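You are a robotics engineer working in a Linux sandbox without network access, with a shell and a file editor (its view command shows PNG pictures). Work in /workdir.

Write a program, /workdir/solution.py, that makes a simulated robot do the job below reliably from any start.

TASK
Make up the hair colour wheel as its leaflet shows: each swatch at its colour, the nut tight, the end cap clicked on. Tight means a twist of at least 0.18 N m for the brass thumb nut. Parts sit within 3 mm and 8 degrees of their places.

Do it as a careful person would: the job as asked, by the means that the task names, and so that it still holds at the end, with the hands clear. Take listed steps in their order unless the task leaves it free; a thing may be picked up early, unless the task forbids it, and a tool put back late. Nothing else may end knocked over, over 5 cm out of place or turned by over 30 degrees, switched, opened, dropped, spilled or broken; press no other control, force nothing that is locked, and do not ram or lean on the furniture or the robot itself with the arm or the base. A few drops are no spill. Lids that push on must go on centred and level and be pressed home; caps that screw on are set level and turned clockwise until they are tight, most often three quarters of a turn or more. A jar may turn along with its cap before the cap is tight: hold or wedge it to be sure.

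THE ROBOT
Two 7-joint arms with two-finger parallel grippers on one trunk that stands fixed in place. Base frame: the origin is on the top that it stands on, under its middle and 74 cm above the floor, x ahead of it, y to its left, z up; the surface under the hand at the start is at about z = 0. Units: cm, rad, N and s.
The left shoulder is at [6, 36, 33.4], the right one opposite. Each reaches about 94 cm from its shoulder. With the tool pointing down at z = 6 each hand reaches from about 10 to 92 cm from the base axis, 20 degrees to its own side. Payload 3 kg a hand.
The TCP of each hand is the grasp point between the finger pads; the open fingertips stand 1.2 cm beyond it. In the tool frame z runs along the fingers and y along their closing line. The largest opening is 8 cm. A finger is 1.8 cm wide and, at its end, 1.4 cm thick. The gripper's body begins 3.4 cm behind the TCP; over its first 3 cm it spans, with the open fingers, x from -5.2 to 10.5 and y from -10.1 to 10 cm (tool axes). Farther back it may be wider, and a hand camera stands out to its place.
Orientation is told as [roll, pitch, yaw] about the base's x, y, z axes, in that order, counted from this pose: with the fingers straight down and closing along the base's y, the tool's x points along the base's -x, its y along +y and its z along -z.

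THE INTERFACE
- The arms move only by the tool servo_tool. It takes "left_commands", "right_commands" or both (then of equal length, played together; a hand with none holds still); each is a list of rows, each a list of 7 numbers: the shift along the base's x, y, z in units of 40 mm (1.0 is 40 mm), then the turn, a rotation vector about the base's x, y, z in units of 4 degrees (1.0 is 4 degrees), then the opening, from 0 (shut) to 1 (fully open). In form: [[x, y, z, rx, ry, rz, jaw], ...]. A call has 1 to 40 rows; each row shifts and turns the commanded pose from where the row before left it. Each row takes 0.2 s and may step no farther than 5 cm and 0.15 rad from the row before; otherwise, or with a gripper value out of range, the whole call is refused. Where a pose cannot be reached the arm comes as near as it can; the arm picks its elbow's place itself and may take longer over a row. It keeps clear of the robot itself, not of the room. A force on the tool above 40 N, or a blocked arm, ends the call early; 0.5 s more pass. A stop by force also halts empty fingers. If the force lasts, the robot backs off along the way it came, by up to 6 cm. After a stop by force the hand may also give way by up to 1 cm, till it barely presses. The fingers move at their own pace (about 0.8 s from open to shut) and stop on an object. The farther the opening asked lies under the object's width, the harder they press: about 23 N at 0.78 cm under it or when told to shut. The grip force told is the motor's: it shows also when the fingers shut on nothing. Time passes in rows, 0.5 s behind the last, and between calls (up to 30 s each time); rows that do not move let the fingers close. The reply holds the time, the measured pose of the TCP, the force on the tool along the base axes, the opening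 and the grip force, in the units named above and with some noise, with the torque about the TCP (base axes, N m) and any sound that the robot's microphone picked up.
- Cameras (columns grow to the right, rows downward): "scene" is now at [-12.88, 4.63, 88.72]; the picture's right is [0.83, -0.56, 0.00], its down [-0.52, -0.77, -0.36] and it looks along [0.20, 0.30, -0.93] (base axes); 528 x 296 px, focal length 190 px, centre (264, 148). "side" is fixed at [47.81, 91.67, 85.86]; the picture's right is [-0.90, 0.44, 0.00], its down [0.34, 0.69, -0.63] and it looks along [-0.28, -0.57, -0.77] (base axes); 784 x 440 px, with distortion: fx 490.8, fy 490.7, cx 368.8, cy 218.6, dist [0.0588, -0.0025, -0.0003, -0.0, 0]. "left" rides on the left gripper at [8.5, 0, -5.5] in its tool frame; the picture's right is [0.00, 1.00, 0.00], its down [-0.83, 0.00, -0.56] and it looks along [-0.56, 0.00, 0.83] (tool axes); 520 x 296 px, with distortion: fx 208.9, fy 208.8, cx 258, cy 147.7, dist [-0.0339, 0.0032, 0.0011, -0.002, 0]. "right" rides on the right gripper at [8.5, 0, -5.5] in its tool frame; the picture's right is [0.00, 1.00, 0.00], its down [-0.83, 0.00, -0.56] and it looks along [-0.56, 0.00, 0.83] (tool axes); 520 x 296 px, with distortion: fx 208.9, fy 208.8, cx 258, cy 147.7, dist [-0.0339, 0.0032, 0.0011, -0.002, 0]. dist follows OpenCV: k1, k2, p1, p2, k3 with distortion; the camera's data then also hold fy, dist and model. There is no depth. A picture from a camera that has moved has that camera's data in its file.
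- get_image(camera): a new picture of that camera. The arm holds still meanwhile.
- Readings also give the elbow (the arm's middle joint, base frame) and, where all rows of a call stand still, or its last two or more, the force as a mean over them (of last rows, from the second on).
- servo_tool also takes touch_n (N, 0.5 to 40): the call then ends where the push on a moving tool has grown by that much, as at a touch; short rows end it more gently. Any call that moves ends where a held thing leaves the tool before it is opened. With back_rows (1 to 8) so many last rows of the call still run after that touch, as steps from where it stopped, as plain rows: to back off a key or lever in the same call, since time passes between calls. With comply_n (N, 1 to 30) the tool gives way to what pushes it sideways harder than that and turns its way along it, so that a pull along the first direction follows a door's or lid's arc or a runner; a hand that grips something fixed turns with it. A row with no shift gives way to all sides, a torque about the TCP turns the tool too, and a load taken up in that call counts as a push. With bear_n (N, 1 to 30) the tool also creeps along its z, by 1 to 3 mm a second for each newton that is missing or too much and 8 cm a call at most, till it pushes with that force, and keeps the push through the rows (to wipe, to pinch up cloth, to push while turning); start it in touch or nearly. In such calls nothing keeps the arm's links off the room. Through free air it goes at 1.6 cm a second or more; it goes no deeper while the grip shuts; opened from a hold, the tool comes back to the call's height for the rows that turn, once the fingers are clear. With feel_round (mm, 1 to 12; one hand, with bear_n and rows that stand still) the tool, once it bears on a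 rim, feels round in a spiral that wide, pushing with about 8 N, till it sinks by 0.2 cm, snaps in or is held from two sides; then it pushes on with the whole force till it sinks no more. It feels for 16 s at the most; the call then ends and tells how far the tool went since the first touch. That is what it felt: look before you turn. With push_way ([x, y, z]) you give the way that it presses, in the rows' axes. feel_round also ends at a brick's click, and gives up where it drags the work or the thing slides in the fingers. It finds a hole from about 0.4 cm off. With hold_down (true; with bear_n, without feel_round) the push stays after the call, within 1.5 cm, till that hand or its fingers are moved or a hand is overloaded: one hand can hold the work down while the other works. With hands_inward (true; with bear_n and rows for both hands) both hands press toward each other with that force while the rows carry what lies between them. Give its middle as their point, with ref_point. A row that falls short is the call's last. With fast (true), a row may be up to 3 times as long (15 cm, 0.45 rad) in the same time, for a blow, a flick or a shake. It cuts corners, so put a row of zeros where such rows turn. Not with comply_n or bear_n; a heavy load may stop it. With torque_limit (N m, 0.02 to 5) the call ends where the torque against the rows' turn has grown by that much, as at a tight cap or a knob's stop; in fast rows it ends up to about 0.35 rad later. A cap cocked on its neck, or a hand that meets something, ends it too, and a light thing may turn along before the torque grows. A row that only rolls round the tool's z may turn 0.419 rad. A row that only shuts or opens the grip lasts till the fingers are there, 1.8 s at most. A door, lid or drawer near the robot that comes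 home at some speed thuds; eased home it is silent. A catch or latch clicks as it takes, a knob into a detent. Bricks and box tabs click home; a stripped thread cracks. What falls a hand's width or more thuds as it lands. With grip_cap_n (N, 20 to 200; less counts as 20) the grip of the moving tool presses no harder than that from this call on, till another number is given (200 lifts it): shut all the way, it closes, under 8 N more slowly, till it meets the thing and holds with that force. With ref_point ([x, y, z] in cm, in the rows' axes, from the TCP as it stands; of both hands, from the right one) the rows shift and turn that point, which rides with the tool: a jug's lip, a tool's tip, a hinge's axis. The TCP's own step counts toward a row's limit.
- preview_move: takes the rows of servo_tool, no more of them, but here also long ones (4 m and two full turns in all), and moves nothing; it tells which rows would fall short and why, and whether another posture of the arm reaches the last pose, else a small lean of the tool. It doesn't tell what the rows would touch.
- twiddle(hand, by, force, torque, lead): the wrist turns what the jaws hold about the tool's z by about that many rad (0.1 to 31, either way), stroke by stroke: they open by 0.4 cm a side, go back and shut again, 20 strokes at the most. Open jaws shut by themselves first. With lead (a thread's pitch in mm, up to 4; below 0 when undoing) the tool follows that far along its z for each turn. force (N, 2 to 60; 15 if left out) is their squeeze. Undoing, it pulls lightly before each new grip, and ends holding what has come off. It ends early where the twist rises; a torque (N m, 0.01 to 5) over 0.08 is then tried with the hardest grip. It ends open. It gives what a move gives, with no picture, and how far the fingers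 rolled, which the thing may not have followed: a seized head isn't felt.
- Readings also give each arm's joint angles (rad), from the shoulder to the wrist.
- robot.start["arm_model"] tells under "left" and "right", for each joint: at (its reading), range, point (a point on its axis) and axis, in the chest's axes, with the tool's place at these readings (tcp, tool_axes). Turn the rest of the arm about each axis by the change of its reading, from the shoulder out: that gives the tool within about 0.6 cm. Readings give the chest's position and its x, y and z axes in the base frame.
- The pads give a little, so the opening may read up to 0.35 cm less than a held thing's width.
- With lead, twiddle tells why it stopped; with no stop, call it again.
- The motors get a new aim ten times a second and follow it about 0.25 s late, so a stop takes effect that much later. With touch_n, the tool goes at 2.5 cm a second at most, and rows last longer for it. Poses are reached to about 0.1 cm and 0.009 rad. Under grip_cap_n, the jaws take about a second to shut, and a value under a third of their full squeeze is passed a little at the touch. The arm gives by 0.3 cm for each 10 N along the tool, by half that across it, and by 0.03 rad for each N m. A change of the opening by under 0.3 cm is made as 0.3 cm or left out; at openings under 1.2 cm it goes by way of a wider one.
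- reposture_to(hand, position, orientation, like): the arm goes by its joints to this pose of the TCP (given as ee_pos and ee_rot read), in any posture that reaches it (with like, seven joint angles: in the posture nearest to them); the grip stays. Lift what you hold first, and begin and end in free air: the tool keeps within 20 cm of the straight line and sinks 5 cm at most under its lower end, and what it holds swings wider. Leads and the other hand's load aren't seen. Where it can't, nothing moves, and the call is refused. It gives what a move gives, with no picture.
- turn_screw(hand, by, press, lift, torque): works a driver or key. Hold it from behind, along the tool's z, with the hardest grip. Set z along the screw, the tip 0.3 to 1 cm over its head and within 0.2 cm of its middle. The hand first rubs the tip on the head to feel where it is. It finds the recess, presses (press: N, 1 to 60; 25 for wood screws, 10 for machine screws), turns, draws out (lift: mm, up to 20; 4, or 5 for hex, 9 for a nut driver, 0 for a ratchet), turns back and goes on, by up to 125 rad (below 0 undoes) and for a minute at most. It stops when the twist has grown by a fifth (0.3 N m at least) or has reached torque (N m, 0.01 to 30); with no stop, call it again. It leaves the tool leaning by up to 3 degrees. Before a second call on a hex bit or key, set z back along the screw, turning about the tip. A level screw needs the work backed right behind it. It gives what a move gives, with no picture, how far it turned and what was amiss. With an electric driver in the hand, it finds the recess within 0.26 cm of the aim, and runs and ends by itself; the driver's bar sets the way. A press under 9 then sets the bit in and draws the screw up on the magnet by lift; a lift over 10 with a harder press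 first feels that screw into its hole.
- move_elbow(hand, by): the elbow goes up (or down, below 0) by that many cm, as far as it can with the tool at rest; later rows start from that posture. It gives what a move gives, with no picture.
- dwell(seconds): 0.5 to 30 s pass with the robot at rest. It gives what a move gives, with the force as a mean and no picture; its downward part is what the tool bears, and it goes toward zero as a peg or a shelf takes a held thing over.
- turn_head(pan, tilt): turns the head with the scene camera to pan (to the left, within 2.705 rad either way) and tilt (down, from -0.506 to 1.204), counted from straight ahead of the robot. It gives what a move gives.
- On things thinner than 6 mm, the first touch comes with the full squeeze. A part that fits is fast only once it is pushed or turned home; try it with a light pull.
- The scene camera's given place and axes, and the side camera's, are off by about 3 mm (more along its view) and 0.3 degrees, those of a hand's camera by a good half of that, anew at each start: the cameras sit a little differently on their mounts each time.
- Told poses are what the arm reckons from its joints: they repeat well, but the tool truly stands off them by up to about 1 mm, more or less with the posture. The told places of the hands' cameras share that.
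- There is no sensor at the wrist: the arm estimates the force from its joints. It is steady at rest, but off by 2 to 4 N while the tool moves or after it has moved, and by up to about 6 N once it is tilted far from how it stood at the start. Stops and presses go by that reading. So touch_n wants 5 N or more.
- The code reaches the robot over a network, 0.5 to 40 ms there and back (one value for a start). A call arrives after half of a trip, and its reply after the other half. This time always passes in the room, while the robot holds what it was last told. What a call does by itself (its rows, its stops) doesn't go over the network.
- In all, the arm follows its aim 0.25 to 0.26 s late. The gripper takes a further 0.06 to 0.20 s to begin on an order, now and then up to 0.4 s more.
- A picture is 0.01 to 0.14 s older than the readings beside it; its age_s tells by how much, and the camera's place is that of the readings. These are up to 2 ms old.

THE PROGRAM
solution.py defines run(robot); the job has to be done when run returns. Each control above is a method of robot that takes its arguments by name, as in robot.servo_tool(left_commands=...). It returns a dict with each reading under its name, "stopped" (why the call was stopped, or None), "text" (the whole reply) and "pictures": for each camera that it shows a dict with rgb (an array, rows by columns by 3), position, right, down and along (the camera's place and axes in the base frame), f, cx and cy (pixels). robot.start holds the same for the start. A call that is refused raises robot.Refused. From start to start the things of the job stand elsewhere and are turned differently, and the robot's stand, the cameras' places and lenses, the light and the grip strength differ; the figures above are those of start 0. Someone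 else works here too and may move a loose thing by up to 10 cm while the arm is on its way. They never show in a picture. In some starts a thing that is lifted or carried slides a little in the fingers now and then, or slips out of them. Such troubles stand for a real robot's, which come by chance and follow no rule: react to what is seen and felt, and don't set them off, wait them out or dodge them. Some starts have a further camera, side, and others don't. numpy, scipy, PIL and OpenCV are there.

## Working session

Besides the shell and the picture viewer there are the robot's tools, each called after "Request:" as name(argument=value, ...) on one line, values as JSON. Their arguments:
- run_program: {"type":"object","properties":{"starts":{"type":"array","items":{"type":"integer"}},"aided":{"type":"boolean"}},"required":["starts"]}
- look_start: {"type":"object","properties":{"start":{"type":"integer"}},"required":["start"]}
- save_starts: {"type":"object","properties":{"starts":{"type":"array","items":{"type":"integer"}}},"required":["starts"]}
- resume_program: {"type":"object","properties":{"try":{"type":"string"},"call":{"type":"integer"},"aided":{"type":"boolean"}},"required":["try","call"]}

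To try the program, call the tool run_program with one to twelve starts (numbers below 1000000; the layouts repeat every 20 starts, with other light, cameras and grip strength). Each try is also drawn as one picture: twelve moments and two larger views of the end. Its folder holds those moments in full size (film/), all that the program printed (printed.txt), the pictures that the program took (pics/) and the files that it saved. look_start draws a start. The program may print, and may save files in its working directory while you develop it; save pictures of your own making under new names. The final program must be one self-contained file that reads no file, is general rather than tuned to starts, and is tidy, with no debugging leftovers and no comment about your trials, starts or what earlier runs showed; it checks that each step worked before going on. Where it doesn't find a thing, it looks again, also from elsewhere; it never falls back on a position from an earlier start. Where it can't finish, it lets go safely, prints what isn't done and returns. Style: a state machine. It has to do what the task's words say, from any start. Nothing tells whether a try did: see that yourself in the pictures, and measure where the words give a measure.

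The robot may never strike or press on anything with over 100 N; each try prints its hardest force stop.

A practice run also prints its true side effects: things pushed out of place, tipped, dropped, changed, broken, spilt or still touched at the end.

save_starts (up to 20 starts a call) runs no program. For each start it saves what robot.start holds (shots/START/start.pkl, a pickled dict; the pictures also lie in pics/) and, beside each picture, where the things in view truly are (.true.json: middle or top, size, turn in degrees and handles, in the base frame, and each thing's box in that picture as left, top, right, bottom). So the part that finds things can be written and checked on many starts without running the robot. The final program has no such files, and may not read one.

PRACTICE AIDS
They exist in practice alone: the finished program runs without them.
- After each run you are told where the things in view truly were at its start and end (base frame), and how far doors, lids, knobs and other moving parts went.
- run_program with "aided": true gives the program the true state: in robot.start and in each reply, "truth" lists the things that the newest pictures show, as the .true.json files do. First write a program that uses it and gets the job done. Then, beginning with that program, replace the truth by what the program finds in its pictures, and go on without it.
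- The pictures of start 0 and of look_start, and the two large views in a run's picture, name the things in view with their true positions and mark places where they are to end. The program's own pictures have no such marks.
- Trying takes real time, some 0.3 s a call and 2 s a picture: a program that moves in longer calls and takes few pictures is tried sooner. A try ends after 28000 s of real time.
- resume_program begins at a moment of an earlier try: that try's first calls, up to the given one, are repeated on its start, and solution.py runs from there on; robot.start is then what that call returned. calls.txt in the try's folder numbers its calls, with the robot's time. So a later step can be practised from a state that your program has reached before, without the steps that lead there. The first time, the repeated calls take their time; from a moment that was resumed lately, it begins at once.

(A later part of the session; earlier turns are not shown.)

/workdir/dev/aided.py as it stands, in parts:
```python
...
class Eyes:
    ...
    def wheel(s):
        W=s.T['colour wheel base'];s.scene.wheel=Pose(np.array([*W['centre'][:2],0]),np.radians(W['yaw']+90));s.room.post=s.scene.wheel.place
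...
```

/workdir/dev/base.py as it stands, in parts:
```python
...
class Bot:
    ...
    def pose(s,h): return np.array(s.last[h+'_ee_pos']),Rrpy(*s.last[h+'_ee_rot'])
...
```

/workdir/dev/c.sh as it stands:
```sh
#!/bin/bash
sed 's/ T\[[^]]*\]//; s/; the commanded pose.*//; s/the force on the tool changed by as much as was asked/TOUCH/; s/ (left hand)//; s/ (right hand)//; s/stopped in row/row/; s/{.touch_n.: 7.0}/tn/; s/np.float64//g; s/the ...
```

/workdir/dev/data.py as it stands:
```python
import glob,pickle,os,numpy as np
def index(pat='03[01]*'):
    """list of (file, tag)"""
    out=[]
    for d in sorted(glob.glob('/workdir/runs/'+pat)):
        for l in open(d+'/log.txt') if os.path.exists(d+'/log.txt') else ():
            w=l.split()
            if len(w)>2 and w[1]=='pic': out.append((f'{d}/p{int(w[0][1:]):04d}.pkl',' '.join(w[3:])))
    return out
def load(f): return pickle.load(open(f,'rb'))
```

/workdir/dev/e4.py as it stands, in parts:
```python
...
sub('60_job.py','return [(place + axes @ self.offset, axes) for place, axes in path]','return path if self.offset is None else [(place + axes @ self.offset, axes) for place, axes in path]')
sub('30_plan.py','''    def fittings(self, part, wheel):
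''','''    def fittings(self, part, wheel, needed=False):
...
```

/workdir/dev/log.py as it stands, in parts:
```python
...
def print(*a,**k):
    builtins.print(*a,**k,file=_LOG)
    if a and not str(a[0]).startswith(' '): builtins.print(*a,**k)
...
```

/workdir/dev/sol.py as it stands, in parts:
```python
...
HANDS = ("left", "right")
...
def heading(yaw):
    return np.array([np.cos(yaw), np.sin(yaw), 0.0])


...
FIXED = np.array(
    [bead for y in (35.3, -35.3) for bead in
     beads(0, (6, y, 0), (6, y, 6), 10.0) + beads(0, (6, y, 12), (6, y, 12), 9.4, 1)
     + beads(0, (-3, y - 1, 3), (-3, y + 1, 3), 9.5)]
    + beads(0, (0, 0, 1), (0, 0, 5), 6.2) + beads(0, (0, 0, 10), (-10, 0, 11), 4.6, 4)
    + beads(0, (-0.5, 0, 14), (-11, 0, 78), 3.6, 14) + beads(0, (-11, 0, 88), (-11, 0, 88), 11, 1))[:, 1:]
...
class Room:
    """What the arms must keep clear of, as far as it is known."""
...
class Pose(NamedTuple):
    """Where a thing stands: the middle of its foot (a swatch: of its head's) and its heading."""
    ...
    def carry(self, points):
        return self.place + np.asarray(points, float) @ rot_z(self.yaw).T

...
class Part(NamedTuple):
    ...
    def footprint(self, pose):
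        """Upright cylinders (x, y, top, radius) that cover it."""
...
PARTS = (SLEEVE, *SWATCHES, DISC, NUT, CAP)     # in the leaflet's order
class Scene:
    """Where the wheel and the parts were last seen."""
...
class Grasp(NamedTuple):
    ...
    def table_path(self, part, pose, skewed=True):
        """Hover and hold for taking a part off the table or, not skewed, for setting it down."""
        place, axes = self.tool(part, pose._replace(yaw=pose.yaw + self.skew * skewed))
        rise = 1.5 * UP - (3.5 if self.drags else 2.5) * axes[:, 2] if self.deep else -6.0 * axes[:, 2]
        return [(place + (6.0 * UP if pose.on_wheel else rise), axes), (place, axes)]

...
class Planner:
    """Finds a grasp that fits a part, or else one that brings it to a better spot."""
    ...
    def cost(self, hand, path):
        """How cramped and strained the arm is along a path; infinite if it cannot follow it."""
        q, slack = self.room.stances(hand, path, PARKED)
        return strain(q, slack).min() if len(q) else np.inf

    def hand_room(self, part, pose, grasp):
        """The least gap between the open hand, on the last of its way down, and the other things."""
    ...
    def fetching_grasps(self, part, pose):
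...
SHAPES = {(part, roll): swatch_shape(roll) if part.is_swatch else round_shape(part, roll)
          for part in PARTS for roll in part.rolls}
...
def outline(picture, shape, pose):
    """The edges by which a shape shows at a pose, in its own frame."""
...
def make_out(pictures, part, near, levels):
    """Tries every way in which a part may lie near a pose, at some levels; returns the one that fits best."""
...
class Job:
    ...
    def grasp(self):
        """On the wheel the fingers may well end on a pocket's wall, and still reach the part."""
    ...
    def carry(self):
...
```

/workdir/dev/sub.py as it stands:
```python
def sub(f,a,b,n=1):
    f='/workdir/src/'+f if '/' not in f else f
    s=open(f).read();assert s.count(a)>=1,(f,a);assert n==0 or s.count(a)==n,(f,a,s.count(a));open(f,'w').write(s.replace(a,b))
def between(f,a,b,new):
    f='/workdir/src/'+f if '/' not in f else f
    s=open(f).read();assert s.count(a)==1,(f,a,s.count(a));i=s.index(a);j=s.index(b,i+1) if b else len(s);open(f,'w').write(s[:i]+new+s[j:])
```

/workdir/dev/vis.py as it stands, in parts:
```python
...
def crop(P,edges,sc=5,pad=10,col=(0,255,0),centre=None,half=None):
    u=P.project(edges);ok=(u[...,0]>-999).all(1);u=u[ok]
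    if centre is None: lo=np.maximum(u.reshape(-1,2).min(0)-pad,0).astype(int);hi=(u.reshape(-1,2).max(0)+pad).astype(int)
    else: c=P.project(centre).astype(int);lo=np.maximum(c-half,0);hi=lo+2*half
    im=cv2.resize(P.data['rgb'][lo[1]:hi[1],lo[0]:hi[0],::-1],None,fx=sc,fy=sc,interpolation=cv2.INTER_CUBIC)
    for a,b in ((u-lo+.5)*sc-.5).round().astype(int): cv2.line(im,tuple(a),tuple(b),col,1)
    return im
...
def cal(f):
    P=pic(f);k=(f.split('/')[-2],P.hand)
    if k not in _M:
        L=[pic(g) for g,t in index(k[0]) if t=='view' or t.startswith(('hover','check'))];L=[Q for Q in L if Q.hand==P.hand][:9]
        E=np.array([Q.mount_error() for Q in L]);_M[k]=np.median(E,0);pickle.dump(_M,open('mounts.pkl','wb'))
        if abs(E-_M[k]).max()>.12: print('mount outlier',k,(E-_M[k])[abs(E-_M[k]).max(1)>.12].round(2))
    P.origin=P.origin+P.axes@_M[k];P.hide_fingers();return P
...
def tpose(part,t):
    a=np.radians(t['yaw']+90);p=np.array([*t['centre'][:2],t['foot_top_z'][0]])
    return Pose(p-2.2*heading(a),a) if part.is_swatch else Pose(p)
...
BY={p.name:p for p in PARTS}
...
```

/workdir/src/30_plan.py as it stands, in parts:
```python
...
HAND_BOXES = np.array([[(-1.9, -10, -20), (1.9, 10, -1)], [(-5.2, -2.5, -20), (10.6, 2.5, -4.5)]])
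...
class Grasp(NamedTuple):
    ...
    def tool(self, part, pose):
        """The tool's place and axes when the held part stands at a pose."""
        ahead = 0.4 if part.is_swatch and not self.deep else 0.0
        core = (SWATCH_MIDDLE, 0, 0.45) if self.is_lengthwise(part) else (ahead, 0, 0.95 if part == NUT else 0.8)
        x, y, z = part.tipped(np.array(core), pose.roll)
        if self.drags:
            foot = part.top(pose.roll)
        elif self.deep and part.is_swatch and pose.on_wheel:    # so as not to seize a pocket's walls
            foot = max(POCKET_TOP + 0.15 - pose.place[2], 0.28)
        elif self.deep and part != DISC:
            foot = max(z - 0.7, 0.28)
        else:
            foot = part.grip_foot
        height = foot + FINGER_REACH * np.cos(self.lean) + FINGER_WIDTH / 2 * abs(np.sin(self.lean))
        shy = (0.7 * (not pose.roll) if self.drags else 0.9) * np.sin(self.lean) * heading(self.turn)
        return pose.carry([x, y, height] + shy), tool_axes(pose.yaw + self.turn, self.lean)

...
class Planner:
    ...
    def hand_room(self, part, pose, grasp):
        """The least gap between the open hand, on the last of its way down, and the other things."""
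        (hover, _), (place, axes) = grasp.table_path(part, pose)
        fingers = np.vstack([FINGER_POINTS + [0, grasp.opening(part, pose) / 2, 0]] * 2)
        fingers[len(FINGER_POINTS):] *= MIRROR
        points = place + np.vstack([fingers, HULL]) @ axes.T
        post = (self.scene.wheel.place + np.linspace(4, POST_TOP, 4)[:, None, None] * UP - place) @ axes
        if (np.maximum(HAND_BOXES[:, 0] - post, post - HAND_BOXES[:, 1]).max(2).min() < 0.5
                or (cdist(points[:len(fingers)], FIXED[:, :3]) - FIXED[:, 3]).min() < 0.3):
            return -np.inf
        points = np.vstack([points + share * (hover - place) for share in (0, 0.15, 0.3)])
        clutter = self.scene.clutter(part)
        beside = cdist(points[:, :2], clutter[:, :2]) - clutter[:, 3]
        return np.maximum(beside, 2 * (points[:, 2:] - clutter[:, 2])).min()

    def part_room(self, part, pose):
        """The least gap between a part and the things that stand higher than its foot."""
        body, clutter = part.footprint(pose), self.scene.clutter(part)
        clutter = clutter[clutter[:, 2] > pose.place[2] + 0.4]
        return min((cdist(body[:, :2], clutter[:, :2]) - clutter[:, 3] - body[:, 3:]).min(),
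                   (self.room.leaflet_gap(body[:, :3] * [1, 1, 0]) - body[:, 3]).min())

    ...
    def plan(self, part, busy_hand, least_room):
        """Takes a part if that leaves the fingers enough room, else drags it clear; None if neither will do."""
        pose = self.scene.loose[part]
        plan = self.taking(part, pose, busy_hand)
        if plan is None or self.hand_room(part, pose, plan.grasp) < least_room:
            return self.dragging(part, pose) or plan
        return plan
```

Request:
run_program(starts=[213,214,215,216,217,249,220,224])

```text
start 213: the program ran to its end; ended at 1068 s after 568 calls; force stops 1, the hardest at 40 N; side effects: none; picture: runs/049_start213/film.png
truly, at the start (base frame, cm): colour wheel base middle [34.2, -11.9, 3.6], turned -93.0 degrees; black hair swatch middle [24.8, -30.1, 0.8], turned 127.0 degrees; brown hair swatch middle [41.9, 6.8, 0.8], turned -8.0 degrees; red hair swatch middle [42.5, -37.8, 0.8], turned -104.0 degrees; orange hair swatch middle [22.4, 8.6, 0.8], turned -106.0 degrees; gold hair swatch middle [19.1, -37.3, 0.8], turned 62.0 degrees; white hair swatch middle [32.6, 25.0, 0.8], turned -133.0 degrees; grey hair swatch middle [11.0, -23.4, 0.8], turned 125.0 degrees; blue hair swatch middle [18.1, 17.9, 0.8], turned -103.0 degrees; green hair swatch middle [43.2, 21.1, 0.8], turned -12.0 degrees; purple hair swatch middle [33.6, -35.2, 0.8], turned 140.0 degrees; spacer sleeve middle [10.9, 1.2, 0.8], turned 84.0 degrees; clamp disc middle [28.9, -52.3, 0.8], turned -63.0 degrees; brass thumb nut middle [11.7, -49.2, 0.7], turned 12.0 degrees; pink end cap middle [37.4, 34.9, 0.9], turned -174.0 degrees; wheel leaflet middle [59.4, -9.5, 13.3], turned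 -90.0 degrees
truly, at the end (base frame, cm): colour wheel base middle [34.0, -11.8, 3.6], turned -94.0 degrees; black hair swatch middle [41.7, -12.3, 2.4], turned -94.0 degrees; brown hair swatch middle [39.9, -16.7, 2.4], turned -130.0 degrees; red hair swatch middle [35.8, -19.2, 2.4], turned -166.0 degrees; orange hair swatch middle [31.2, -18.9, 2.4], turned 158.0 degrees; gold hair swatch middle [27.5, -15.9, 2.4], turned 123.0 degrees; white hair swatch middle [26.3, -11.3, 2.4], turned 86.0 degrees; grey hair swatch middle [28.0, -6.9, 2.4], turned 50.0 degrees; blue hair swatch middle [32.0, -4.3, 2.4], turned 14.0 degrees; green hair swatch middle [36.8, -4.6, 2.4], turned -22.0 degrees; purple hair swatch middle [40.5, -7.7, 2.4], turned -57.0 degrees; clamp disc middle [34.0, -11.8, 4.0], turned 137.0 degrees; brass thumb nut middle [34.0, -11.8, 5.5], turned 21.0 degrees; pink end cap middle [34.0, -11.8, 7.1], turned -92.0 degrees
sleeve: the left arm was stopped on its way (stopped (left hand): the held thing left the tool; the commanded pose is now the measured one)
!! onwheel 64 sleeve None 0
sleeve: it has moved
!! sits 134 sleeve True [-0.02  0.07  0.  ] 0.31
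red: it has slid in the fingers
grey: it has slid in the fingers
Done: the wheel is made up.
!! real 591 sim 1068.0

start 214: the program ran to its end; ended at 899 s after 456 calls; force stops 0; side effects: none; picture: runs/049_start214/film.png
truly, at the start (base frame, cm): colour wheel base middle [29.3, 24.7, 3.6], turned 180.0 degrees; black hair swatch middle [32.7, 4.9, 0.8], turned 8.0 degrees; brown hair swatch middle [34.9, 42.9, 0.8], turned -131.0 degrees; red hair swatch middle [36.7, -6.6, 0.8], turned -98.0 degrees; orange hair swatch middle [18.7, 46.3, 0.8], turned -93.0 degrees; gold hair swatch middle [13.7, 2.8, 0.8], turned -26.0 degrees; white hair swatch middle [26.0, 60.6, 0.8], turned 92.0 degrees; grey hair swatch middle [24.9, 5.7, 0.8], turned -70.0 degrees; blue hair swatch middle [8.0, 51.2, 0.8], turned -15.0 degrees; green hair swatch middle [41.4, 56.0, 0.8], turned 10.0 degrees; purple hair swatch middle [40.4, 7.4, 0.8], turned -73.0 degrees; spacer sleeve middle [27.7, 56.1, 0.8], turned 102.0 degrees; clamp disc middle [52.4, -10.8, 0.8], turned 161.0 degrees; brass thumb nut middle [14.6, -7.7, 0.7], turned -152.0 degrees; pink end cap middle [35.1, 70.5, 0.9], turned -141.0 degrees; wheel leaflet middle [57.3, 29.0, 13.3], turned -86.0 degrees
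truly, at the end (base frame, cm): colour wheel base middle [29.3, 24.7, 3.6], turned 180.0 degrees; black hair swatch middle [29.2, 16.9, 2.4], turned 180.0 degrees; brown hair swatch middle [24.7, 18.5, 2.4], turned 143.0 degrees; red hair swatch middle [21.9, 22.3, 2.4], turned 107.0 degrees; orange hair swatch middle [22.0, 27.1, 2.4], turned 70.0 degrees; gold hair swatch middle [24.8, 30.9, 2.4], turned 35.0 degrees; white hair swatch middle [29.3, 32.4, 2.4], turned 0.0 degrees; grey hair swatch middle [33.8, 30.9, 2.4], turned -37.0 degrees; blue hair swatch middle [36.7, 27.1, 2.4], turned -72.0 degrees; green hair swatch middle [36.6, 22.3, 2.4], turned -108.0 degrees; purple hair swatch middle [33.7, 18.4, 2.4], turned -144.0 degrees; spacer sleeve middle [29.3, 24.7, 2.4], turned -135.0 degrees; clamp disc middle [29.3, 24.7, 4.0], turned -9.0 degrees; brass thumb nut middle [29.3, 24.7, 5.5], turned -51.0 degrees; pink end cap middle [29.3, 24.7, 7.1], turned -42.0 degrees
!! sits 61 sleeve True [ 0.05 -0.16 -0.07] 0.33
Done: the wheel is made up.
!! real 491 sim 898.7

start 215: the program ran to its end; ended at 873 s after 431 calls; force stops 0; side effects: none; picture: runs/049_start215/film.png
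truly, at the start (base frame, cm): colour wheel base middle [32.7, 4.5, 3.6], turned -87.0 degrees; black hair swatch middle [12.1, -12.7, 0.8], turned -110.0 degrees; brown hair swatch middle [38.7, 24.7, 0.8], turned 134.0 degrees; red hair swatch middle [39.1, -25.9, 0.8], turned -65.0 degrees; orange hair swatch middle [11.6, 18.4, 0.8], turned 41.0 degrees; gold hair swatch middle [20.5, -24.7, 0.8], turned 91.0 degrees; white hair swatch middle [27.3, 38.3, 0.8], turned 0.0 degrees; grey hair swatch middle [25.2, -16.8, 0.8], turned -149.0 degrees; blue hair swatch middle [20.3, 35.0, 0.8], turned 119.0 degrees; green hair swatch middle [24.6, 22.5, 0.8], turned -98.0 degrees; purple hair swatch middle [42.6, -14.8, 0.8], turned 128.0 degrees; spacer sleeve middle [52.9, 33.8, 0.8], turned 45.0 degrees; clamp disc middle [30.7, -43.4, 0.8], turned -27.0 degrees; brass thumb nut middle [18.2, -34.2, 0.7], turned 31.0 degrees; pink end cap middle [41.7, 35.1, 0.9], turned 100.0 degrees; wheel leaflet middle [59.7, -6.3, 13.3], turned -87.0 degrees
truly, at the end (base frame, cm): colour wheel base middle [32.4, 4.7, 3.6], turned -87.0 degrees; black hair swatch middle [40.1, 5.0, 2.4], turned -87.0 degrees; brown hair swatch middle [38.8, 0.4, 2.4], turned -123.0 degrees; red hair swatch middle [35.2, -2.5, 2.4], turned -159.0 degrees; orange hair swatch middle [30.4, -2.8, 2.4], turned 165.0 degrees; gold hair swatch middle [26.4, -0.1, 2.4], turned 128.0 degrees; white hair swatch middle [24.7, 4.3, 2.4], turned 93.0 degrees; grey hair swatch middle [25.9, 8.9, 2.4], turned 57.0 degrees; blue hair swatch middle [29.7, 11.8, 2.4], turned 21.0 degrees; green hair swatch middle [34.4, 12.1, 2.4], turned -16.0 degrees; purple hair swatch middle [38.4, 9.5, 2.4],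 turned -51.0 degrees; spacer sleeve middle [32.4, 4.6, 2.4], turned -33.0 degrees; clamp disc middle [32.5, 4.7, 4.0], turned -27.0 degrees; brass thumb nut middle [32.4, 4.7, 5.5], turned 74.0 degrees; pink end cap middle [32.4, 4.7, 7.1], turned 100.0 degrees
!! sits 60 sleeve True [-0.06 -0.05  0.02] 0.36
Done: the wheel is made up.
!! real 482 sim 873.1

start 216: the program crashed; ended at 57 s after 28 calls; force stops 0; side effects: none; picture: runs/049_start216/film.png
truly, at the start (base frame, cm): colour wheel base middle [32.0, 0.3, 3.6], turned -83.0 degrees; black hair swatch middle [19.5, -23.8, 0.8], turned -85.0 degrees; brown hair swatch middle [43.5, 24.4, 0.8], turned -172.0 degrees; red hair swatch middle [32.9, -25.9, 0.8], turned -5.0 degrees; orange hair swatch middle [21.4, 18.7, 0.8], turned 101.0 degrees; gold hair swatch middle [33.9, -17.8, 0.8], turned -74.0 degrees; white hair swatch middle [23.0, 34.7, 0.8], turned -112.0 degrees; grey hair swatch middle [23.7, -17.9, 0.8], turned -93.0 degrees; blue hair swatch middle [24.9, 28.2, 0.8], turned -86.0 degrees; green hair swatch middle [34.5, 23.4, 0.8], turned -167.0 degrees; purple hair swatch middle [42.8, -24.1, 0.8], turned 7.0 degrees; spacer sleeve middle [16.1, 27.2, 0.8], turned 116.0 degrees; clamp disc middle [28.1, -47.8, 0.8], turned -82.0 degrees; brass thumb nut middle [28.3, -36.0, 0.7], turned -113.0 degrees; pink end cap middle [32.7, 39.5, 0.9], turned -42.0 degrees; wheel leaflet middle [59.6, 0.2, 13.3], turned -91.0 degrees
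truly, at the end (base frame, cm): colour wheel base middle [32.0, 0.3, 3.6], turned -83.0 degrees; black hair swatch middle [19.5, -23.8, 0.8], turned -85.0 degrees; brown hair swatch middle [43.5, 24.4, 0.8], turned -172.0 degrees; red hair swatch middle [32.9, -25.9, 0.8], turned -5.0 degrees; orange hair swatch middle [21.4, 18.7, 0.8], turned 101.0 degrees; gold hair swatch middle [33.9, -17.8, 0.8], turned -74.0 degrees; white hair swatch middle [23.0, 34.7, 0.8], turned -112.0 degrees; grey hair swatch middle [23.7, -17.9, 0.8], turned -93.0 degrees; blue hair swatch middle [24.9, 28.2, 0.8], turned -86.0 degrees; green hair swatch middle [34.5, 23.4, 0.8], turned -167.0 degrees; purple hair swatch middle [42.8, -24.1, 0.8], turned 7.0 degrees; spacer sleeve middle [16.1, 27.2, 0.8], turned 116.0 degrees; clamp disc middle [28.1, -47.8, 0.8], turned -82.0 degrees; brass thumb nut middle [28.3, -36.0, 0.7], turned -113.0 degrees; pink end cap middle [32.7, 39.5, 0.9], turned -42.0 degrees
rt,s.scene.loose[part],g),2));return super().locate(hand,part)
                                                                                                                                                                                                                                                                                                      ~~~~~~~~~~~~~~^^^^^^^^^^^
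  File "solution.py", line 1482, in locate
    self.sort_out(self.sightings(picture, self.scene.loose[part].place, 11))
    ~~~~~~~~~~~~~^^^^^^^^^^^^^^^^^^^^^^^^^^^^^^^^^^^^^^^^^^^^^^^^^^^^^^^^^^^
  File "solution.py", line 2022, in sort_out
    old=dict(s.scene.loose);super().sort_out(S)
                            ~~~~~~~~~~~~~~~~^^^
  File "solution.py", line 1459, in sort_out
    self.scene.loose[part] = max((refine(pictures, part, pose) for pose in poses + [known] if pose),
                             ~~~^^^^^^^^^^^^^^^^^^^^^^^^^^^^^^^^^^^^^^^^^^^^^^^^^^^^^^^^^^^^^^^^^^^^
                                 key=lambda pose: fitness(pictures, part, pose))
                                 ^^^^^^^^^^^^^^^^^^^^^^^^^^^^^^^^^^^^^^^^^^^^^^^
  File "solution.py", line 1459, in <genexpr>
    self.scene.loose[part] = max((refine(pictures, part, pose) for pose in poses + [known] if pose),
                                  ~~~~~~^^^^^^^^^^^^^^^^^^^^^^
  File "solution.py", line 1277, in refine
    x, y, yaw, z = climb(score, best, steps, (2.5, 1.5, 1, 1, 1))
                   ~~~~~^^^^^^^^^^^^^^^^^^^^^^^^^^^^^^^^^^^^^^^^^
  File "solution.py", line 885, in climb
    best = candidates[np.argmax(score(candidates, span))]
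                                ~~~~~^^^^^^^^^^^^^^^^^^
  File "solution.py", line 1270, in score
    return sum(picture.contrast(placed(own, poses), span) for picture, own in zip(pictures, edges))
  File "solution.py", line 1270, in <genexpr>
    return sum(picture.contrast(placed(own, poses), span) for picture, own in zip(pictures, edges))
               ~~~~~~~~~~~~~~~~^^^^^^^^^^^^^^^^^^^^^^^^^^
  File "solution.py", line 990, in contrast
    step = self.sample(self.tones, pixels + across) - self.sample(self.tones, pixels - across)
           ~~~~~~~~~~~^^^^^^^^^^^^^^^^^^^^^^^^^^^^^
  File "solution.py", line 974, in sample
    values = cv2.remap(image, pixels.reshape(len(pixels), -1, 2).astype(np.float32), None, cv2.INTER_LINEAR)
cv2.error: OpenCV(4.12.0) /io/opencv/modules/imgproc/src/imgwarp.cpp:1703: error: (-215:Assertion failed) !_map1.empty() in function 'remap'

start 217: the program ran to its end; ended at 913 s after 453 calls; force stops 0; side effects: none; picture: runs/049_start217/film.png
truly, at the start (base frame, cm): colour wheel base middle [24.9, -14.2, 3.6], turned -85.0 degrees; black hair swatch middle [18.1, -39.8, 0.8], turned -14.0 degrees; brown hair swatch middle [34.2, 4.6, 0.8], turned 42.0 degrees; red hair swatch middle [36.0, -41.2, 0.8], turned -103.0 degrees; orange hair swatch middle [15.6, 2.8, 0.8], turned -91.0 degrees; gold hair swatch middle [25.2, -42.1, 0.8], turned -140.0 degrees; white hair swatch middle [13.6, 19.1, 0.8], turned 68.0 degrees; grey hair swatch middle [28.4, -34.8, 0.8], turned 73.0 degrees; blue hair swatch middle [19.1, 7.7, 0.8], turned -96.0 degrees; green hair swatch middle [43.7, 10.6, 0.8], turned -111.0 degrees; purple hair swatch middle [40.6, -36.3, 0.8], turned -87.0 degrees; spacer sleeve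 middle [24.7, 31.3, 0.8], turned 68.0 degrees; clamp disc middle [24.7, -54.5, 0.8], turned 134.0 degrees; brass thumb nut middle [5.9, -52.1, 0.7], turned -3.0 degrees; pink end cap middle [39.5, 20.9, 0.9], turned -146.0 degrees; wheel leaflet middle [58.0, -19.0, 13.3], turned -94.0 degrees
truly, at the end (base frame, cm): colour wheel base middle [24.8, -14.0, 3.6], turned -85.0 degrees; black hair swatch middle [32.4, -13.3, 2.4], turned -85.0 degrees; brown hair swatch middle [31.4, -18.0, 2.4], turned -121.0 degrees; red hair swatch middle [27.8, -21.1, 2.4], turned -157.0 degrees; orange hair swatch middle [23.1, -21.6, 2.4], turned 167.0 degrees; gold hair swatch middle [19.0, -19.0, 2.4], turned 131.0 degrees; white hair swatch middle [17.1, -14.6, 2.4], turned 95.0 degrees; grey hair swatch middle [18.2, -10.0, 2.4], turned 59.0 degrees; blue hair swatch middle [21.8, -7.0, 2.4], turned 22.0 degrees; green hair swatch middle [26.5, -6.5, 2.4], turned -13.0 degrees; purple hair swatch middle [30.6, -9.0, 2.4], turned -49.0 degrees; spacer sleeve middle [24.8, -14.1, 2.4], turned 148.0 degrees; clamp disc middle [24.9, -14.1, 4.0], turned -126.0 degrees; brass thumb nut middle [24.8, -14.0, 5.5], turned -24.0 degrees; pink end cap middle [24.8, -14.0, 7.1], turned 172.0 degrees
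!! sits 55 sleeve True [ 0.04  0.01 -0.1 ] 0.32
nut: it has moved
Done: the wheel is made up.
!! real 488 sim 912.6

start 249: the program ran to its end; ended at 1357 s after 726 calls; force stops 0; side effects: none; picture: runs/049_start249/film.png
truly, at the start (base frame, cm): colour wheel base middle [31.0, -14.5, 3.6], turned -90.0 degrees; black hair swatch middle [25.1, -34.9, 0.8], turned -76.0 degrees; brown hair swatch middle [41.4, 7.3, 0.8], turned 116.0 degrees; red hair swatch middle [36.5, -41.4, 0.8], turned -104.0 degrees; orange hair swatch middle [5.6, -11.0, 0.8], turned -19.0 degrees; gold hair swatch middle [18.9, -42.9, 0.8], turned -47.0 degrees; white hair swatch middle [18.3, 12.2, 0.8], turned -170.0 degrees; grey hair swatch middle [10.2, -21.5, 0.8], turned 70.0 degrees; blue hair swatch middle [25.5, 6.4, 0.8], turned -49.0 degrees; green hair swatch middle [42.9, 14.7, 0.8], turned -115.0 degrees; purple hair swatch middle [42.0, -32.4, 0.8], turned 13.0 degrees; spacer sleeve middle [18.3, 28.0, 0.8], turned 98.0 degrees; clamp disc middle [45.2, -56.4, 0.8], turned -44.0 degrees; brass thumb nut middle [12.4, -54.8, 0.7], turned -44.0 degrees; pink end cap middle [26.3, 13.3, 0.9], turned 180.0 degrees; wheel leaflet middle [59.3, -5.5, 13.3], turned -91.0 degrees
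truly, at the end (base frame, cm): colour wheel base middle [31.0, -14.5, 3.6], turned -90.0 degrees; black hair swatch middle [38.7, -14.5, 2.4], turned -91.0 degrees; brown hair swatch middle [37.2, -19.0, 2.4], turned -126.0 degrees; red hair swatch middle [33.4, -21.9, 2.4], turned -163.0 degrees; orange hair swatch middle [28.7, -21.8, 2.4], turned 162.0 degrees; gold hair swatch middle [24.8, -19.1, 2.4], turned 126.0 degrees; white hair swatch middle [23.3, -14.5, 2.4], turned 90.0 degrees; grey hair swatch middle [18.1, -30.5, 1.0], turned 61.0 degrees; blue hair swatch middle [25.5, 6.4, 0.8], turned -49.0 degrees; green hair swatch middle [42.9, 14.7, 0.8], turned -115.0 degrees; purple hair swatch middle [42.1, -32.4, 0.8], turned 13.0 degrees; spacer sleeve middle [31.0, -14.5, 2.4], turned -116.0 degrees; clamp disc middle [45.2, -56.4, 0.8], turned -44.0 degrees; brass thumb nut middle [12.4, -54.8, 0.7], turned -44.0 degrees; pink end cap middle [26.3, 13.3, 0.9], turned 180.0 degrees
sleeve: it has moved
!! sits 73 sleeve True [ 0.05  0.06 -0.01] 0.32
brown: it is not in the fingers, which stand 0.0 cm apart
brown: the left arm was stopped on its way (stopped (left hand): the held thing left the tool; the commanded pose is now the measured one)
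grey: the left arm was stopped on its way (stopped (left hand): the held thing left the tool; the commanded pose is now the measured one)
grey: neither arm reaches it
grey: neither arm reaches it
grey: neither arm reaches it
grey: neither arm reaches it
grey: neither arm reaches it
grey: neither arm reaches it
grey: neither arm reaches it
grey: neither arm reaches it
grey: neither arm reaches it
grey: neither arm reaches it
grey: neither arm reaches it
!! see 676 grey n3 r3 [3.  2.8 0. ] f0.26
grey: it is not where it seemed to be
grey: neither arm reaches it
Not done: grey, blue, green, purple, disc, nut, cap
!! real 621 sim 1356.9

start 220: the program ran to its end; ended at 1043 s after 507 calls; force stops 0; side effects: none; picture: runs/049_start220/film.png
truly, at the start (base frame, cm): colour wheel base middle [26.5, 29.9, 3.6], turned -94.0 degrees; black hair swatch middle [9.6, 11.5, 0.8], turned -90.0 degrees; brown hair swatch middle [34.2, 48.6, 0.8], turned -131.0 degrees; red hair swatch middle [28.9, 2.8, 0.8], turned -122.0 degrees; orange hair swatch middle [9.4, 50.6, 0.8], turned -151.0 degrees; gold hair swatch middle [16.1, -1.1, 0.8], turned -58.0 degrees; white hair swatch middle [3.9, 60.6, 0.8], turned 54.0 degrees; grey hair swatch middle [19.2, 10.3, 0.8], turned -112.0 degrees; blue hair swatch middle [19.4, 53.3, 0.8], turned 58.0 degrees; green hair swatch middle [33.8, 62.0, 0.8], turned 167.0 degrees; purple hair swatch middle [47.7, 10.9, 0.8], turned 147.0 degrees; spacer sleeve middle [21.9, 46.9, 0.8], turned -6.0 degrees; clamp disc middle [19.0, -11.5, 0.8], turned 94.0 degrees; brass thumb nut middle [9.6, 6.5, 0.7], turned -59.0 degrees; pink end cap middle [26.8, 63.6, 0.9], turned 42.0 degrees; wheel leaflet middle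 [52.7, 39.0, 13.3], turned -90.0 degrees
truly, at the end (base frame, cm): colour wheel base middle [28.4, 27.9, 3.6], turned -96.0 degrees; black hair swatch middle [36.0, 27.1, 2.4], turned -96.0 degrees; brown hair swatch middle [34.1, 22.7, 2.4], turned -132.0 degrees; red hair swatch middle [30.0, 20.4, 2.4], turned -168.0 degrees; orange hair swatch middle [25.2, 20.9, 2.4], turned 156.0 degrees; gold hair swatch middle [21.7, 24.0, 2.4], turned 120.0 degrees; white hair swatch middle [20.7, 28.8, 2.4], turned 84.0 degrees; grey hair swatch middle [22.6, 33.1, 2.4], turned 47.0 degrees; blue hair swatch middle [26.7, 35.4, 2.4], turned 12.0 degrees; green hair swatch middle [31.4, 34.9, 2.4], turned -24.0 degrees; purple hair swatch middle [35.0, 31.7, 2.4], turned -60.0 degrees; spacer sleeve middle [28.3, 28.0, 2.4], turned -84.0 degrees; clamp disc middle [28.3, 27.9, 4.0], turned -66.0 degrees; brass thumb nut middle [28.4, 27.9, 5.5], turned 51.0 degrees; pink end cap middle [28.4, 27.9, 7.1], turned 156.0 degrees; thumb handle middle [16.2, -88.9, 0.8], turned 0.0 degrees
!! sits 68 sleeve True [ 0.07 -0.01 -0.1 ] 0.34
grey: it has slid in the fingers
green: it has slid in the fingers
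Done: the wheel is made up.
!! real 574 sim 1042.8

start 224: the program ran to its end; ended at 980 s after 469 calls; force stops 0; side effects: none; picture: runs/049_start224/film.png
truly, at the start (base frame, cm): colour wheel base middle [32.0, 32.8, 3.6], turned -88.0 degrees; black hair swatch middle [1.0, 15.2, 0.8], turned 59.0 degrees; brown hair swatch middle [25.3, 50.2, 0.8], turned -81.0 degrees; red hair swatch middle [43.4, 9.5, 0.8], turned -89.0 degrees; orange hair swatch middle [14.0, 45.3, 0.8], turned 14.0 degrees; gold hair swatch middle [13.4, -6.3, 0.8], turned -155.0 degrees; white hair swatch middle [29.5, 70.7, 0.8], turned -98.0 degrees; grey hair swatch middle [23.2, 11.4, 0.8], turned -83.0 degrees; blue hair swatch middle [22.8, 61.0, 0.8], turned 103.0 degrees; green hair swatch middle [41.1, 54.1, 0.8], turned -35.0 degrees; purple hair swatch middle [23.4, 16.6, 0.8], turned -90.0 degrees; spacer sleeve middle [17.2, 81.9, 0.8], turned -118.0 degrees; clamp disc middle [29.7, -5.2, 0.8], turned -156.0 degrees; brass thumb nut middle [12.3, 2.1, 0.7], turned -2.0 degrees; pink end cap middle [45.0, 70.1, 0.9], turned 177.0 degrees; wheel leaflet middle [58.7, 33.7, 13.3], turned -91.0 degrees
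truly, at the end (base frame, cm): colour wheel base middle [32.0, 32.7, 3.6], turned -88.0 degrees; black hair swatch middle [39.7, 33.0, 2.4], turned -88.0 degrees; brown hair swatch middle [38.4, 28.5, 2.4], turned -124.0 degrees; red hair swatch middle [34.7, 25.5, 2.4], turned -160.0 degrees; orange hair swatch middle [29.9, 25.4, 2.4], turned 163.0 degrees; gold hair swatch middle [25.9, 28.0, 2.4], turned 127.0 degrees; white hair swatch middle [24.3, 32.5, 2.4], turned 92.0 degrees; grey hair swatch middle [25.6, 37.0, 2.4], turned 56.0 degrees; blue hair swatch middle [29.4, 40.0, 2.4], turned 20.0 degrees; green hair swatch middle [34.1, 40.1, 2.4], turned -16.0 degrees; purple hair swatch middle [38.1, 37.4, 2.4], turned -52.0 degrees; clamp disc middle [32.1, 32.8, 4.0], turned 4.0 degrees; brass thumb nut middle [32.0, 32.7, 5.5], turned -79.0 degrees; pink end cap middle [32.0, 32.7, 7.1], turned 117.0 degrees
!! sits 61 sleeve True [ 0.01  0.01 -0.03] 0.31
red: it is not in the fingers, which stand 0.0 cm apart
Done: the wheel is made up.
!! real 513 sim 980.4
```

```bash
cd /workdir/runs; for r in 049_start213 049_start220; do grep -B2 "slid in" $r/log.txt | ../dev/c.sh | cut -c1-150; done; cd 049_start249; sed -n '/PLAN grey/,$p' log.txt | grep -v "repos.*g8\|repos.*g7\|servo.*g[78]" | ../../dev/c.sh | cut -c1-160 | head -50; tail -12 ../049_start216/log.txt | ../../dev/c.sh
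```

```text
  #200 t351.0 servo l {'touch_n': 10} p[35.74,-17.26,4.49] r[-0.004,-0.173,-1.314] F[0.1,1.3,-1.0] g1.4 
  #201 t352.4 servo l tn p[35.76,-17.29,4.48] r[-0.004,-0.173,-1.313] F[-0.4,1.4,0.3] g1.4 row 4: TOUCH
red: it has slid in the fingers
--
  #348 t586.1 servo l {'touch_n': 10} p[30.03,-8.23,4.36] r[0.002,-0.312,2.459] F[-1.1,0.4,-0.9] g1.4 
  #349 t587.4 servo l tn p[30.04,-8.24,4.36] r[0.0,-0.314,2.461] F[-1.7,0.1,-0.5] g1.4 row 4: TOUCH
grey: it has slid in the fingers
  #244 t432.1 servo r {'touch_n': 10} p[24.53,31.91,4.5] r[0.002,-0.316,2.412] F[-1.3,0.0,0.6] g1.4 
  #245 t433.7 servo r tn p[24.55,31.93,4.5] r[-0.003,-0.318,2.414] F[-1.3,-0.4,1.1] g1.4 row 5: TOUCH
grey: it has slid in the fingers
--
  #350 t597.5 servo l {'touch_n': 10} p[31.04,33.25,4.21] r[0.0,0.002,1.152] F[1.1,1.1,1.3] g1.42 
  #351 t598.7 servo l tn p[31.05,33.24,4.21] r[0.004,-0.002,1.152] F[1.3,1.1,2.6] g1.42 row 3: TOUCH
green: it has slid in the fingers
     PLAN grey left [180.  35.  38.] fetch [ 35.  -35.6   0. ] room 1.77
  #294 pic left hover grey
     SEE 294 grey n1 r0 [ 12.3 -22.3   0. ] f0.55
  #296 t502.2 servo l tn p[13.45,-22.0,3.36] r[0.003,0.613,0.297] F[-2.2,0.1,0.3] g4.81 
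  #297 t504.1 servo l tn p[12.82,-22.12,1.78] r[-0.002,0.606,0.295] F[-1.3,-2.0,2.3] g4.81 
  #298 t505.3 servo l  p[12.84,-22.13,1.81] r[-0.003,0.606,0.295] F[-0.7,-2.1,2.7] g1.39 
  #299 t506.2 servo l  p[14.19,-21.68,5.23] r[0.002,0.611,0.292] F[-1.7,0.7,0.0] g1.39 
  #300 t507.5 repos l  p[23.13,-29.65,6.76] r[-0.194,0.515,0.386] F[-0.4,-0.1,0.9] g0.0 dq 0.21 stopped: the held thing left the tool
grey: the left arm was stopped on its way (stopped: the held thing left the tool
  #301 t508.4 servo l  p[23.05,-29.61,6.68] r[-0.194,0.516,0.388] F[-1.2,0.2,0.9] g1.01 
  #303 t509.2 servo l  p[23.05,-29.61,6.69] r[-0.194,0.516,0.388] F[-1.2,0.2,0.9] g1.01 
  #304 t511.1 repos l  p[31.02,-9.73,16.17] r[-0.003,0.489,1.567] F[-1.9,1.2,1.6] g1.01 dq 0.01 
  #306 pic left over-search grey
     SITS 306 grey False [-0.05  0.41  0.  ] 0.09
  #308 pic left search grey
  #310 pic left search grey
  #313 pic left examine grey
  #316 pic left examine grey
  #319 pic left examine grey
     SEE 319 grey n3 r1 [ 17.  -32.5   0. ] f0.57
grey: neither arm reaches it
  #324 pic left over-search grey
     SITS 324 grey False [-0.04  0.47  0.  ] 0.1
  #328 t557.4 repos r  p[36.81,-38.78,37.29] r[0.014,0.147,0.593] F[2.8,1.3,0.5] g2.32 dq 0.02 
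  #329 t559.5 repos r  p[18.6,-21.8,23.15] r[0.002,0.489,1.576] F[1.6,0.7,-0.3] g2.32 dq 0.02 
  #331 pic right search grey
  #337 pic left search grey
  #340 pic left examine grey
  #346 pic right examine grey
  #352 pic left examine grey
     SEE 352 grey n3 r1 [ 17.  -32.5   0. ] f0.57
grey: neither arm reaches it
  #357 pic left over-search grey
     SITS 357 grey False [-0.06  0.43  0.  ] 0.12
  #363 pic right search grey
  #369 pic left search grey
  #372 pic left search grey
  #378 pic right examine grey
  #381 pic right examine grey
  #384 pic right examine grey
     SEE 384 grey n3 r1 [3.5 2.5 0. ] f0.30
grey: neither arm reaches it
  #393 pic left over-search grey
     SITS 393 grey False [-0.02  0.47  0.  ] 0.12
  #395 pic left search grey
  #398 pic left search grey
  #401 pic left search grey
  #408 pic right examine grey
  #411 pic right examine grey
  #414 pic right examine grey
  #18 t31.9 repos l  p[4.85,80.68,42.5] r[-0.005,0.003,0.801] F[1.0,-0.2,-0.4] g8.0 dq 0.02 
  #19 t35.0 repos r  p[26.96,-65.01,31.16] r[0.002,0.488,-1.571] F[0.8,-1.3,-2.0] g8.0 dq 0.03 
  #20 pic right view
  #21 t41.7 repos r  p[48.05,-36.67,30.01] r[0.171,0.33,-0.211] F[0.7,-0.1,-0.4] g8.0 dq 0.00 
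  #22 t44.5 repos r  p[35.13,2.46,28.8] r[0.248,0.129,1.112] F[3.1,-2.7,1.1] g8.0 dq 0.07 
  #23 t45.9 repos r  p[32.02,5.34,16.12] r[0.001,0.492,1.576] F[2.1,-3.9,1.1] g8.0 dq 0.03 
  #24 pic right over-survey 
  #25 t52.6 servo r  p[32.0,5.32,16.12] r[0.003,0.491,1.574] F[2.2,-3.8,0.8] g3.42 
  #26 t55.3 repos r  p[35.41,18.85,9.63] r[0.079,-0.147,2.316] F[0.0,-2.8,-0.4] g3.42 dq 0.02 
  #27 t56.6 repos r  p[17.72,26.68,5.49] r[0.002,-0.523,2.792] F[1.5,1.1,0.3] g3.42 dq 0.02 
     PLAN sleeve right [160. -30.   0.] fetch [41.  15.3  0. ] room 1.48
  #28 pic right hover sleeve
```

View /workdir/runs/049_start249/film.png

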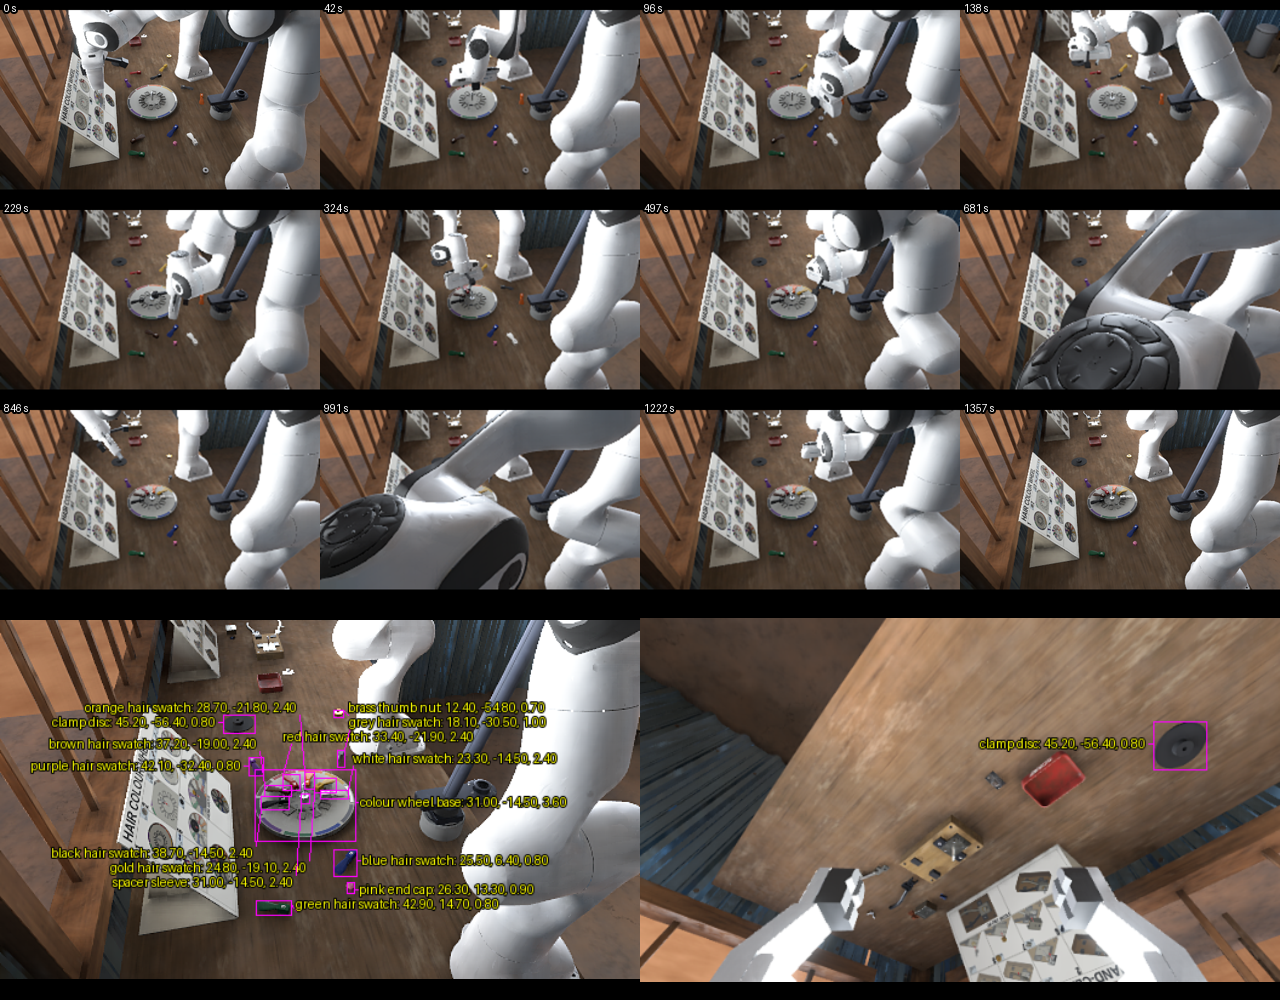

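```bash
cd /workdir/dev; cat > t6.py <<'E'
from vis import *
import time
def world():
    room,sc=Room(),Scene();sc.wheel=Pose(np.array([31,-14.5,0]),0.);room.post=sc.wheel.place
    a=np.radians(-1);room.leaflet=Pose(np.array([59.3,-5.5,0])-9.65*heading(a),a)
    T=dict(blue=(25.5,6.4,-49),green=(42.9,14.7,-115),purple=(42.1,-32.4,13),disc=(45.2,-56.4,0),nut=(12.4,-54.8,0),cap=(26.3,13.3,0))
    sc.loose={BY[n]:tpose(BY[n],dict(centre=[x,y,0],yaw=w,foot_top_z=[0])) for n,(x,y,w) in T.items()};sc.fitted=list(PARTS[:7])
    return room,sc,Planner(room,sc)
if __name__=='__main__':
    room,sc,pl=world();p=BY['grey']
    P=[cal(f'/workdir/runs/049_start249/p{n:04d}.pkl') for n in(313,316,319)]
    q=make_out(P,p,Pose(np.array([17,-32.5,0]),1.06,1),[0]);print(q)
    sc.loose[p]=q
    G=[Grasp(h,y-q.yaw,l,0.,True,True) for h in HANDS for y in np.radians(np.arange(0,360,10)) for l in np.radians([10,25,40,46,52,57])]
    R=[(pl.hand_room(p,q,g),pl.cost(g.hand,g.table_path(p,q)),g) for g in G]
    for r,c,g in R:
        if np.isfinite(c): print(g.hand,round(np.degrees(g.turn+q.yaw)),round(np.degrees(g.lean)),round(r,2),round(c,2))
    print([(round(c,1),g.hand,np.degrees(g[1:4]).round()) for c,g in pl.fetching_grasps(p,q)[:5]])
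    ims=[cv2.resize(crop(Q,q.carry(outline(Q,SHAPES[p,q.roll],q)),sc=2,centre=q.place,half=110),(440,440)) for Q in P]
    cv2.imwrite('../a.png',np.hstack(ims))
E
python t6.py
```

```text
Pose(place=array([ 17.038, -32.512,   0.   ]), yaw=np.float64(1.069375), roll=1)
left 0 57 -inf 4.77
left 10 57 -inf 4.4
left 20 57 -inf 4.39
left 30 57 -inf 4.9
left 40 57 -inf 5.89
left 350 57 -inf 5.83
right 0 57 -inf 5.06
right 10 57 -inf 4.64
right 20 57 -inf 4.64
right 30 57 -inf 5.21
right 40 57 -inf 6.31
right 350 57 -inf 6.15
[]
```

View /workdir/a.png

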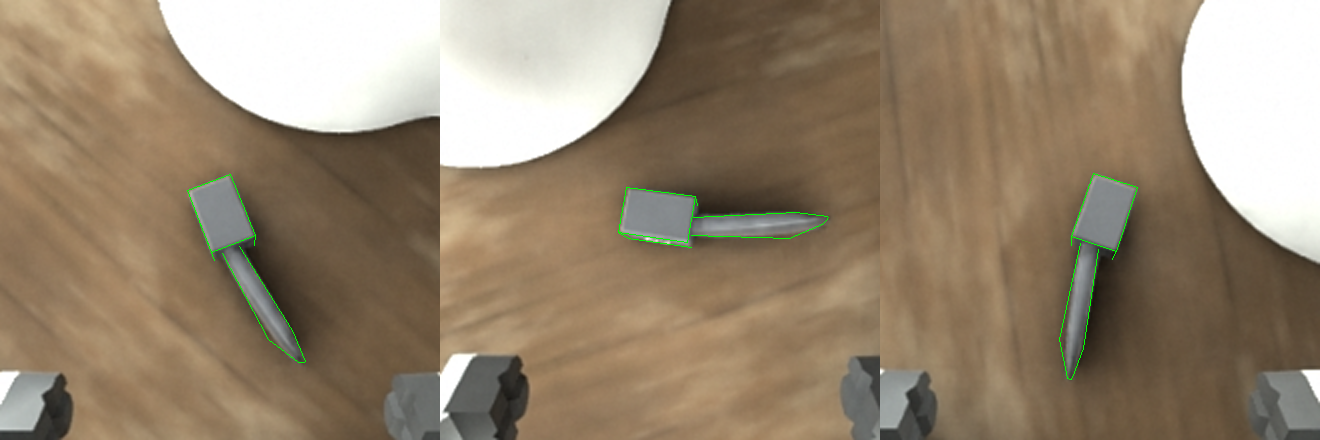

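```bash
cd /workdir/dev; cat > e1.py <<'E'
from sub import *
sub('30_plan.py','''        if (np.maximum(HAND_BOXES[:, 0] - post, post - HAND_BOXES[:, 1]).max(2).min() < 0.5
                or (cdist(points[:len(fingers)], FIXED[:, :3]) - FIXED[:, 3]).min() < 0.3):
''','''        if (np.maximum(HAND_BOXES[:, 0] - post, post - HAND_BOXES[:, 1]).max(2).min() < 0.5
                or (cdist(points[:len(fingers)], FIXED[:, :3]) - FIXED[:, 3]).min() < (-0.7 if grasp.drags else 0.3)):
''')
sub('30_plan.py','shy = (0.7 * (not pose.roll) if self.drags else 0.9)','shy = (0.7 * (part.is_swatch or not pose.roll) if self.drags else 0.9)')
E
python e1.py; ./mk.sh < watch.py; cat > t7.py <<'E'
from t6 import *
from multiprocessing import Pool
import sys
def one(a):
    n,r,d,y,roll=a;room,sc,pl=world();p=BY[n]
    q=Pose(np.array([6,-36,0])+r*heading(np.radians(d)),np.radians(y+d),roll);sc.loose[p]=q
    if pl.part_room(p,q)<0 or (cdist(p.footprint(q)[:,:2],[[6,-36]])[:,0]-p.footprint(q)[:,3]).min()<7.8: return a,'.'
    P=pl.plan(p,'left',0.)
    return a,'X' if P is None else 'd' if P.grasp.drags else 'g'
if __name__=='__main__':
  for n,roll in (('grey',0),('grey',1),('cap',0)):
    A=[(n,r,d,y,roll) for r in (9,10,11,12,13.5) for d in (-30,0,20,45,75) for y in ((0,60,90,180,270) if n=='grey' else (0,))]
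    R=dict(Pool(4).map(one,A))
    print(n,roll)
    for r in (9,10,11,12,13.5): print(r,'  '.join(''.join(v for k,v in R.items() if k[1]==r and k[2]==d) for d in (-30,0,20,45,75)))
E
time timeout 550 python t7.py
```

```text
grey 0
9 .XX.X  .XX.X  .XX.X  .XX.X  .XX.X
10 ddd.d  XXX.X  XXX.X  XXX.X  XXX.X
11 ddd.d  ddd.d  ddd.d  ddd.d  ddd.d
12 gdd.d  gdd.d  gdd.d  ddd.d  ddd.d
13.5 ggg.g  ggd.d  ggd.d  ggd.d  ggd.d
grey 1
9 .XX.X  .XX.X  .XX.X  .XX.X  .XX.X
10 ddd.d  XXX.X  XXX.X  XXX.X  XXX.X
11 ddd.d  ddd.d  ddd.d  ddd.d  ddd.d
12 gdd.d  gdd.d  gdd.d  ddd.d  ddd.d
13.5 ggg.g  ggd.d  ggd.d  dgd.d  ggd.d
cap 0
9 X  X  X  X  X
10 d  X  X  X  X
11 d  d  d  d  d
12 g  g  g  g  d
13.5 g  g  g  g  g
real	4m13.537s
user	8m3.970s
sys	0m2.719s
```

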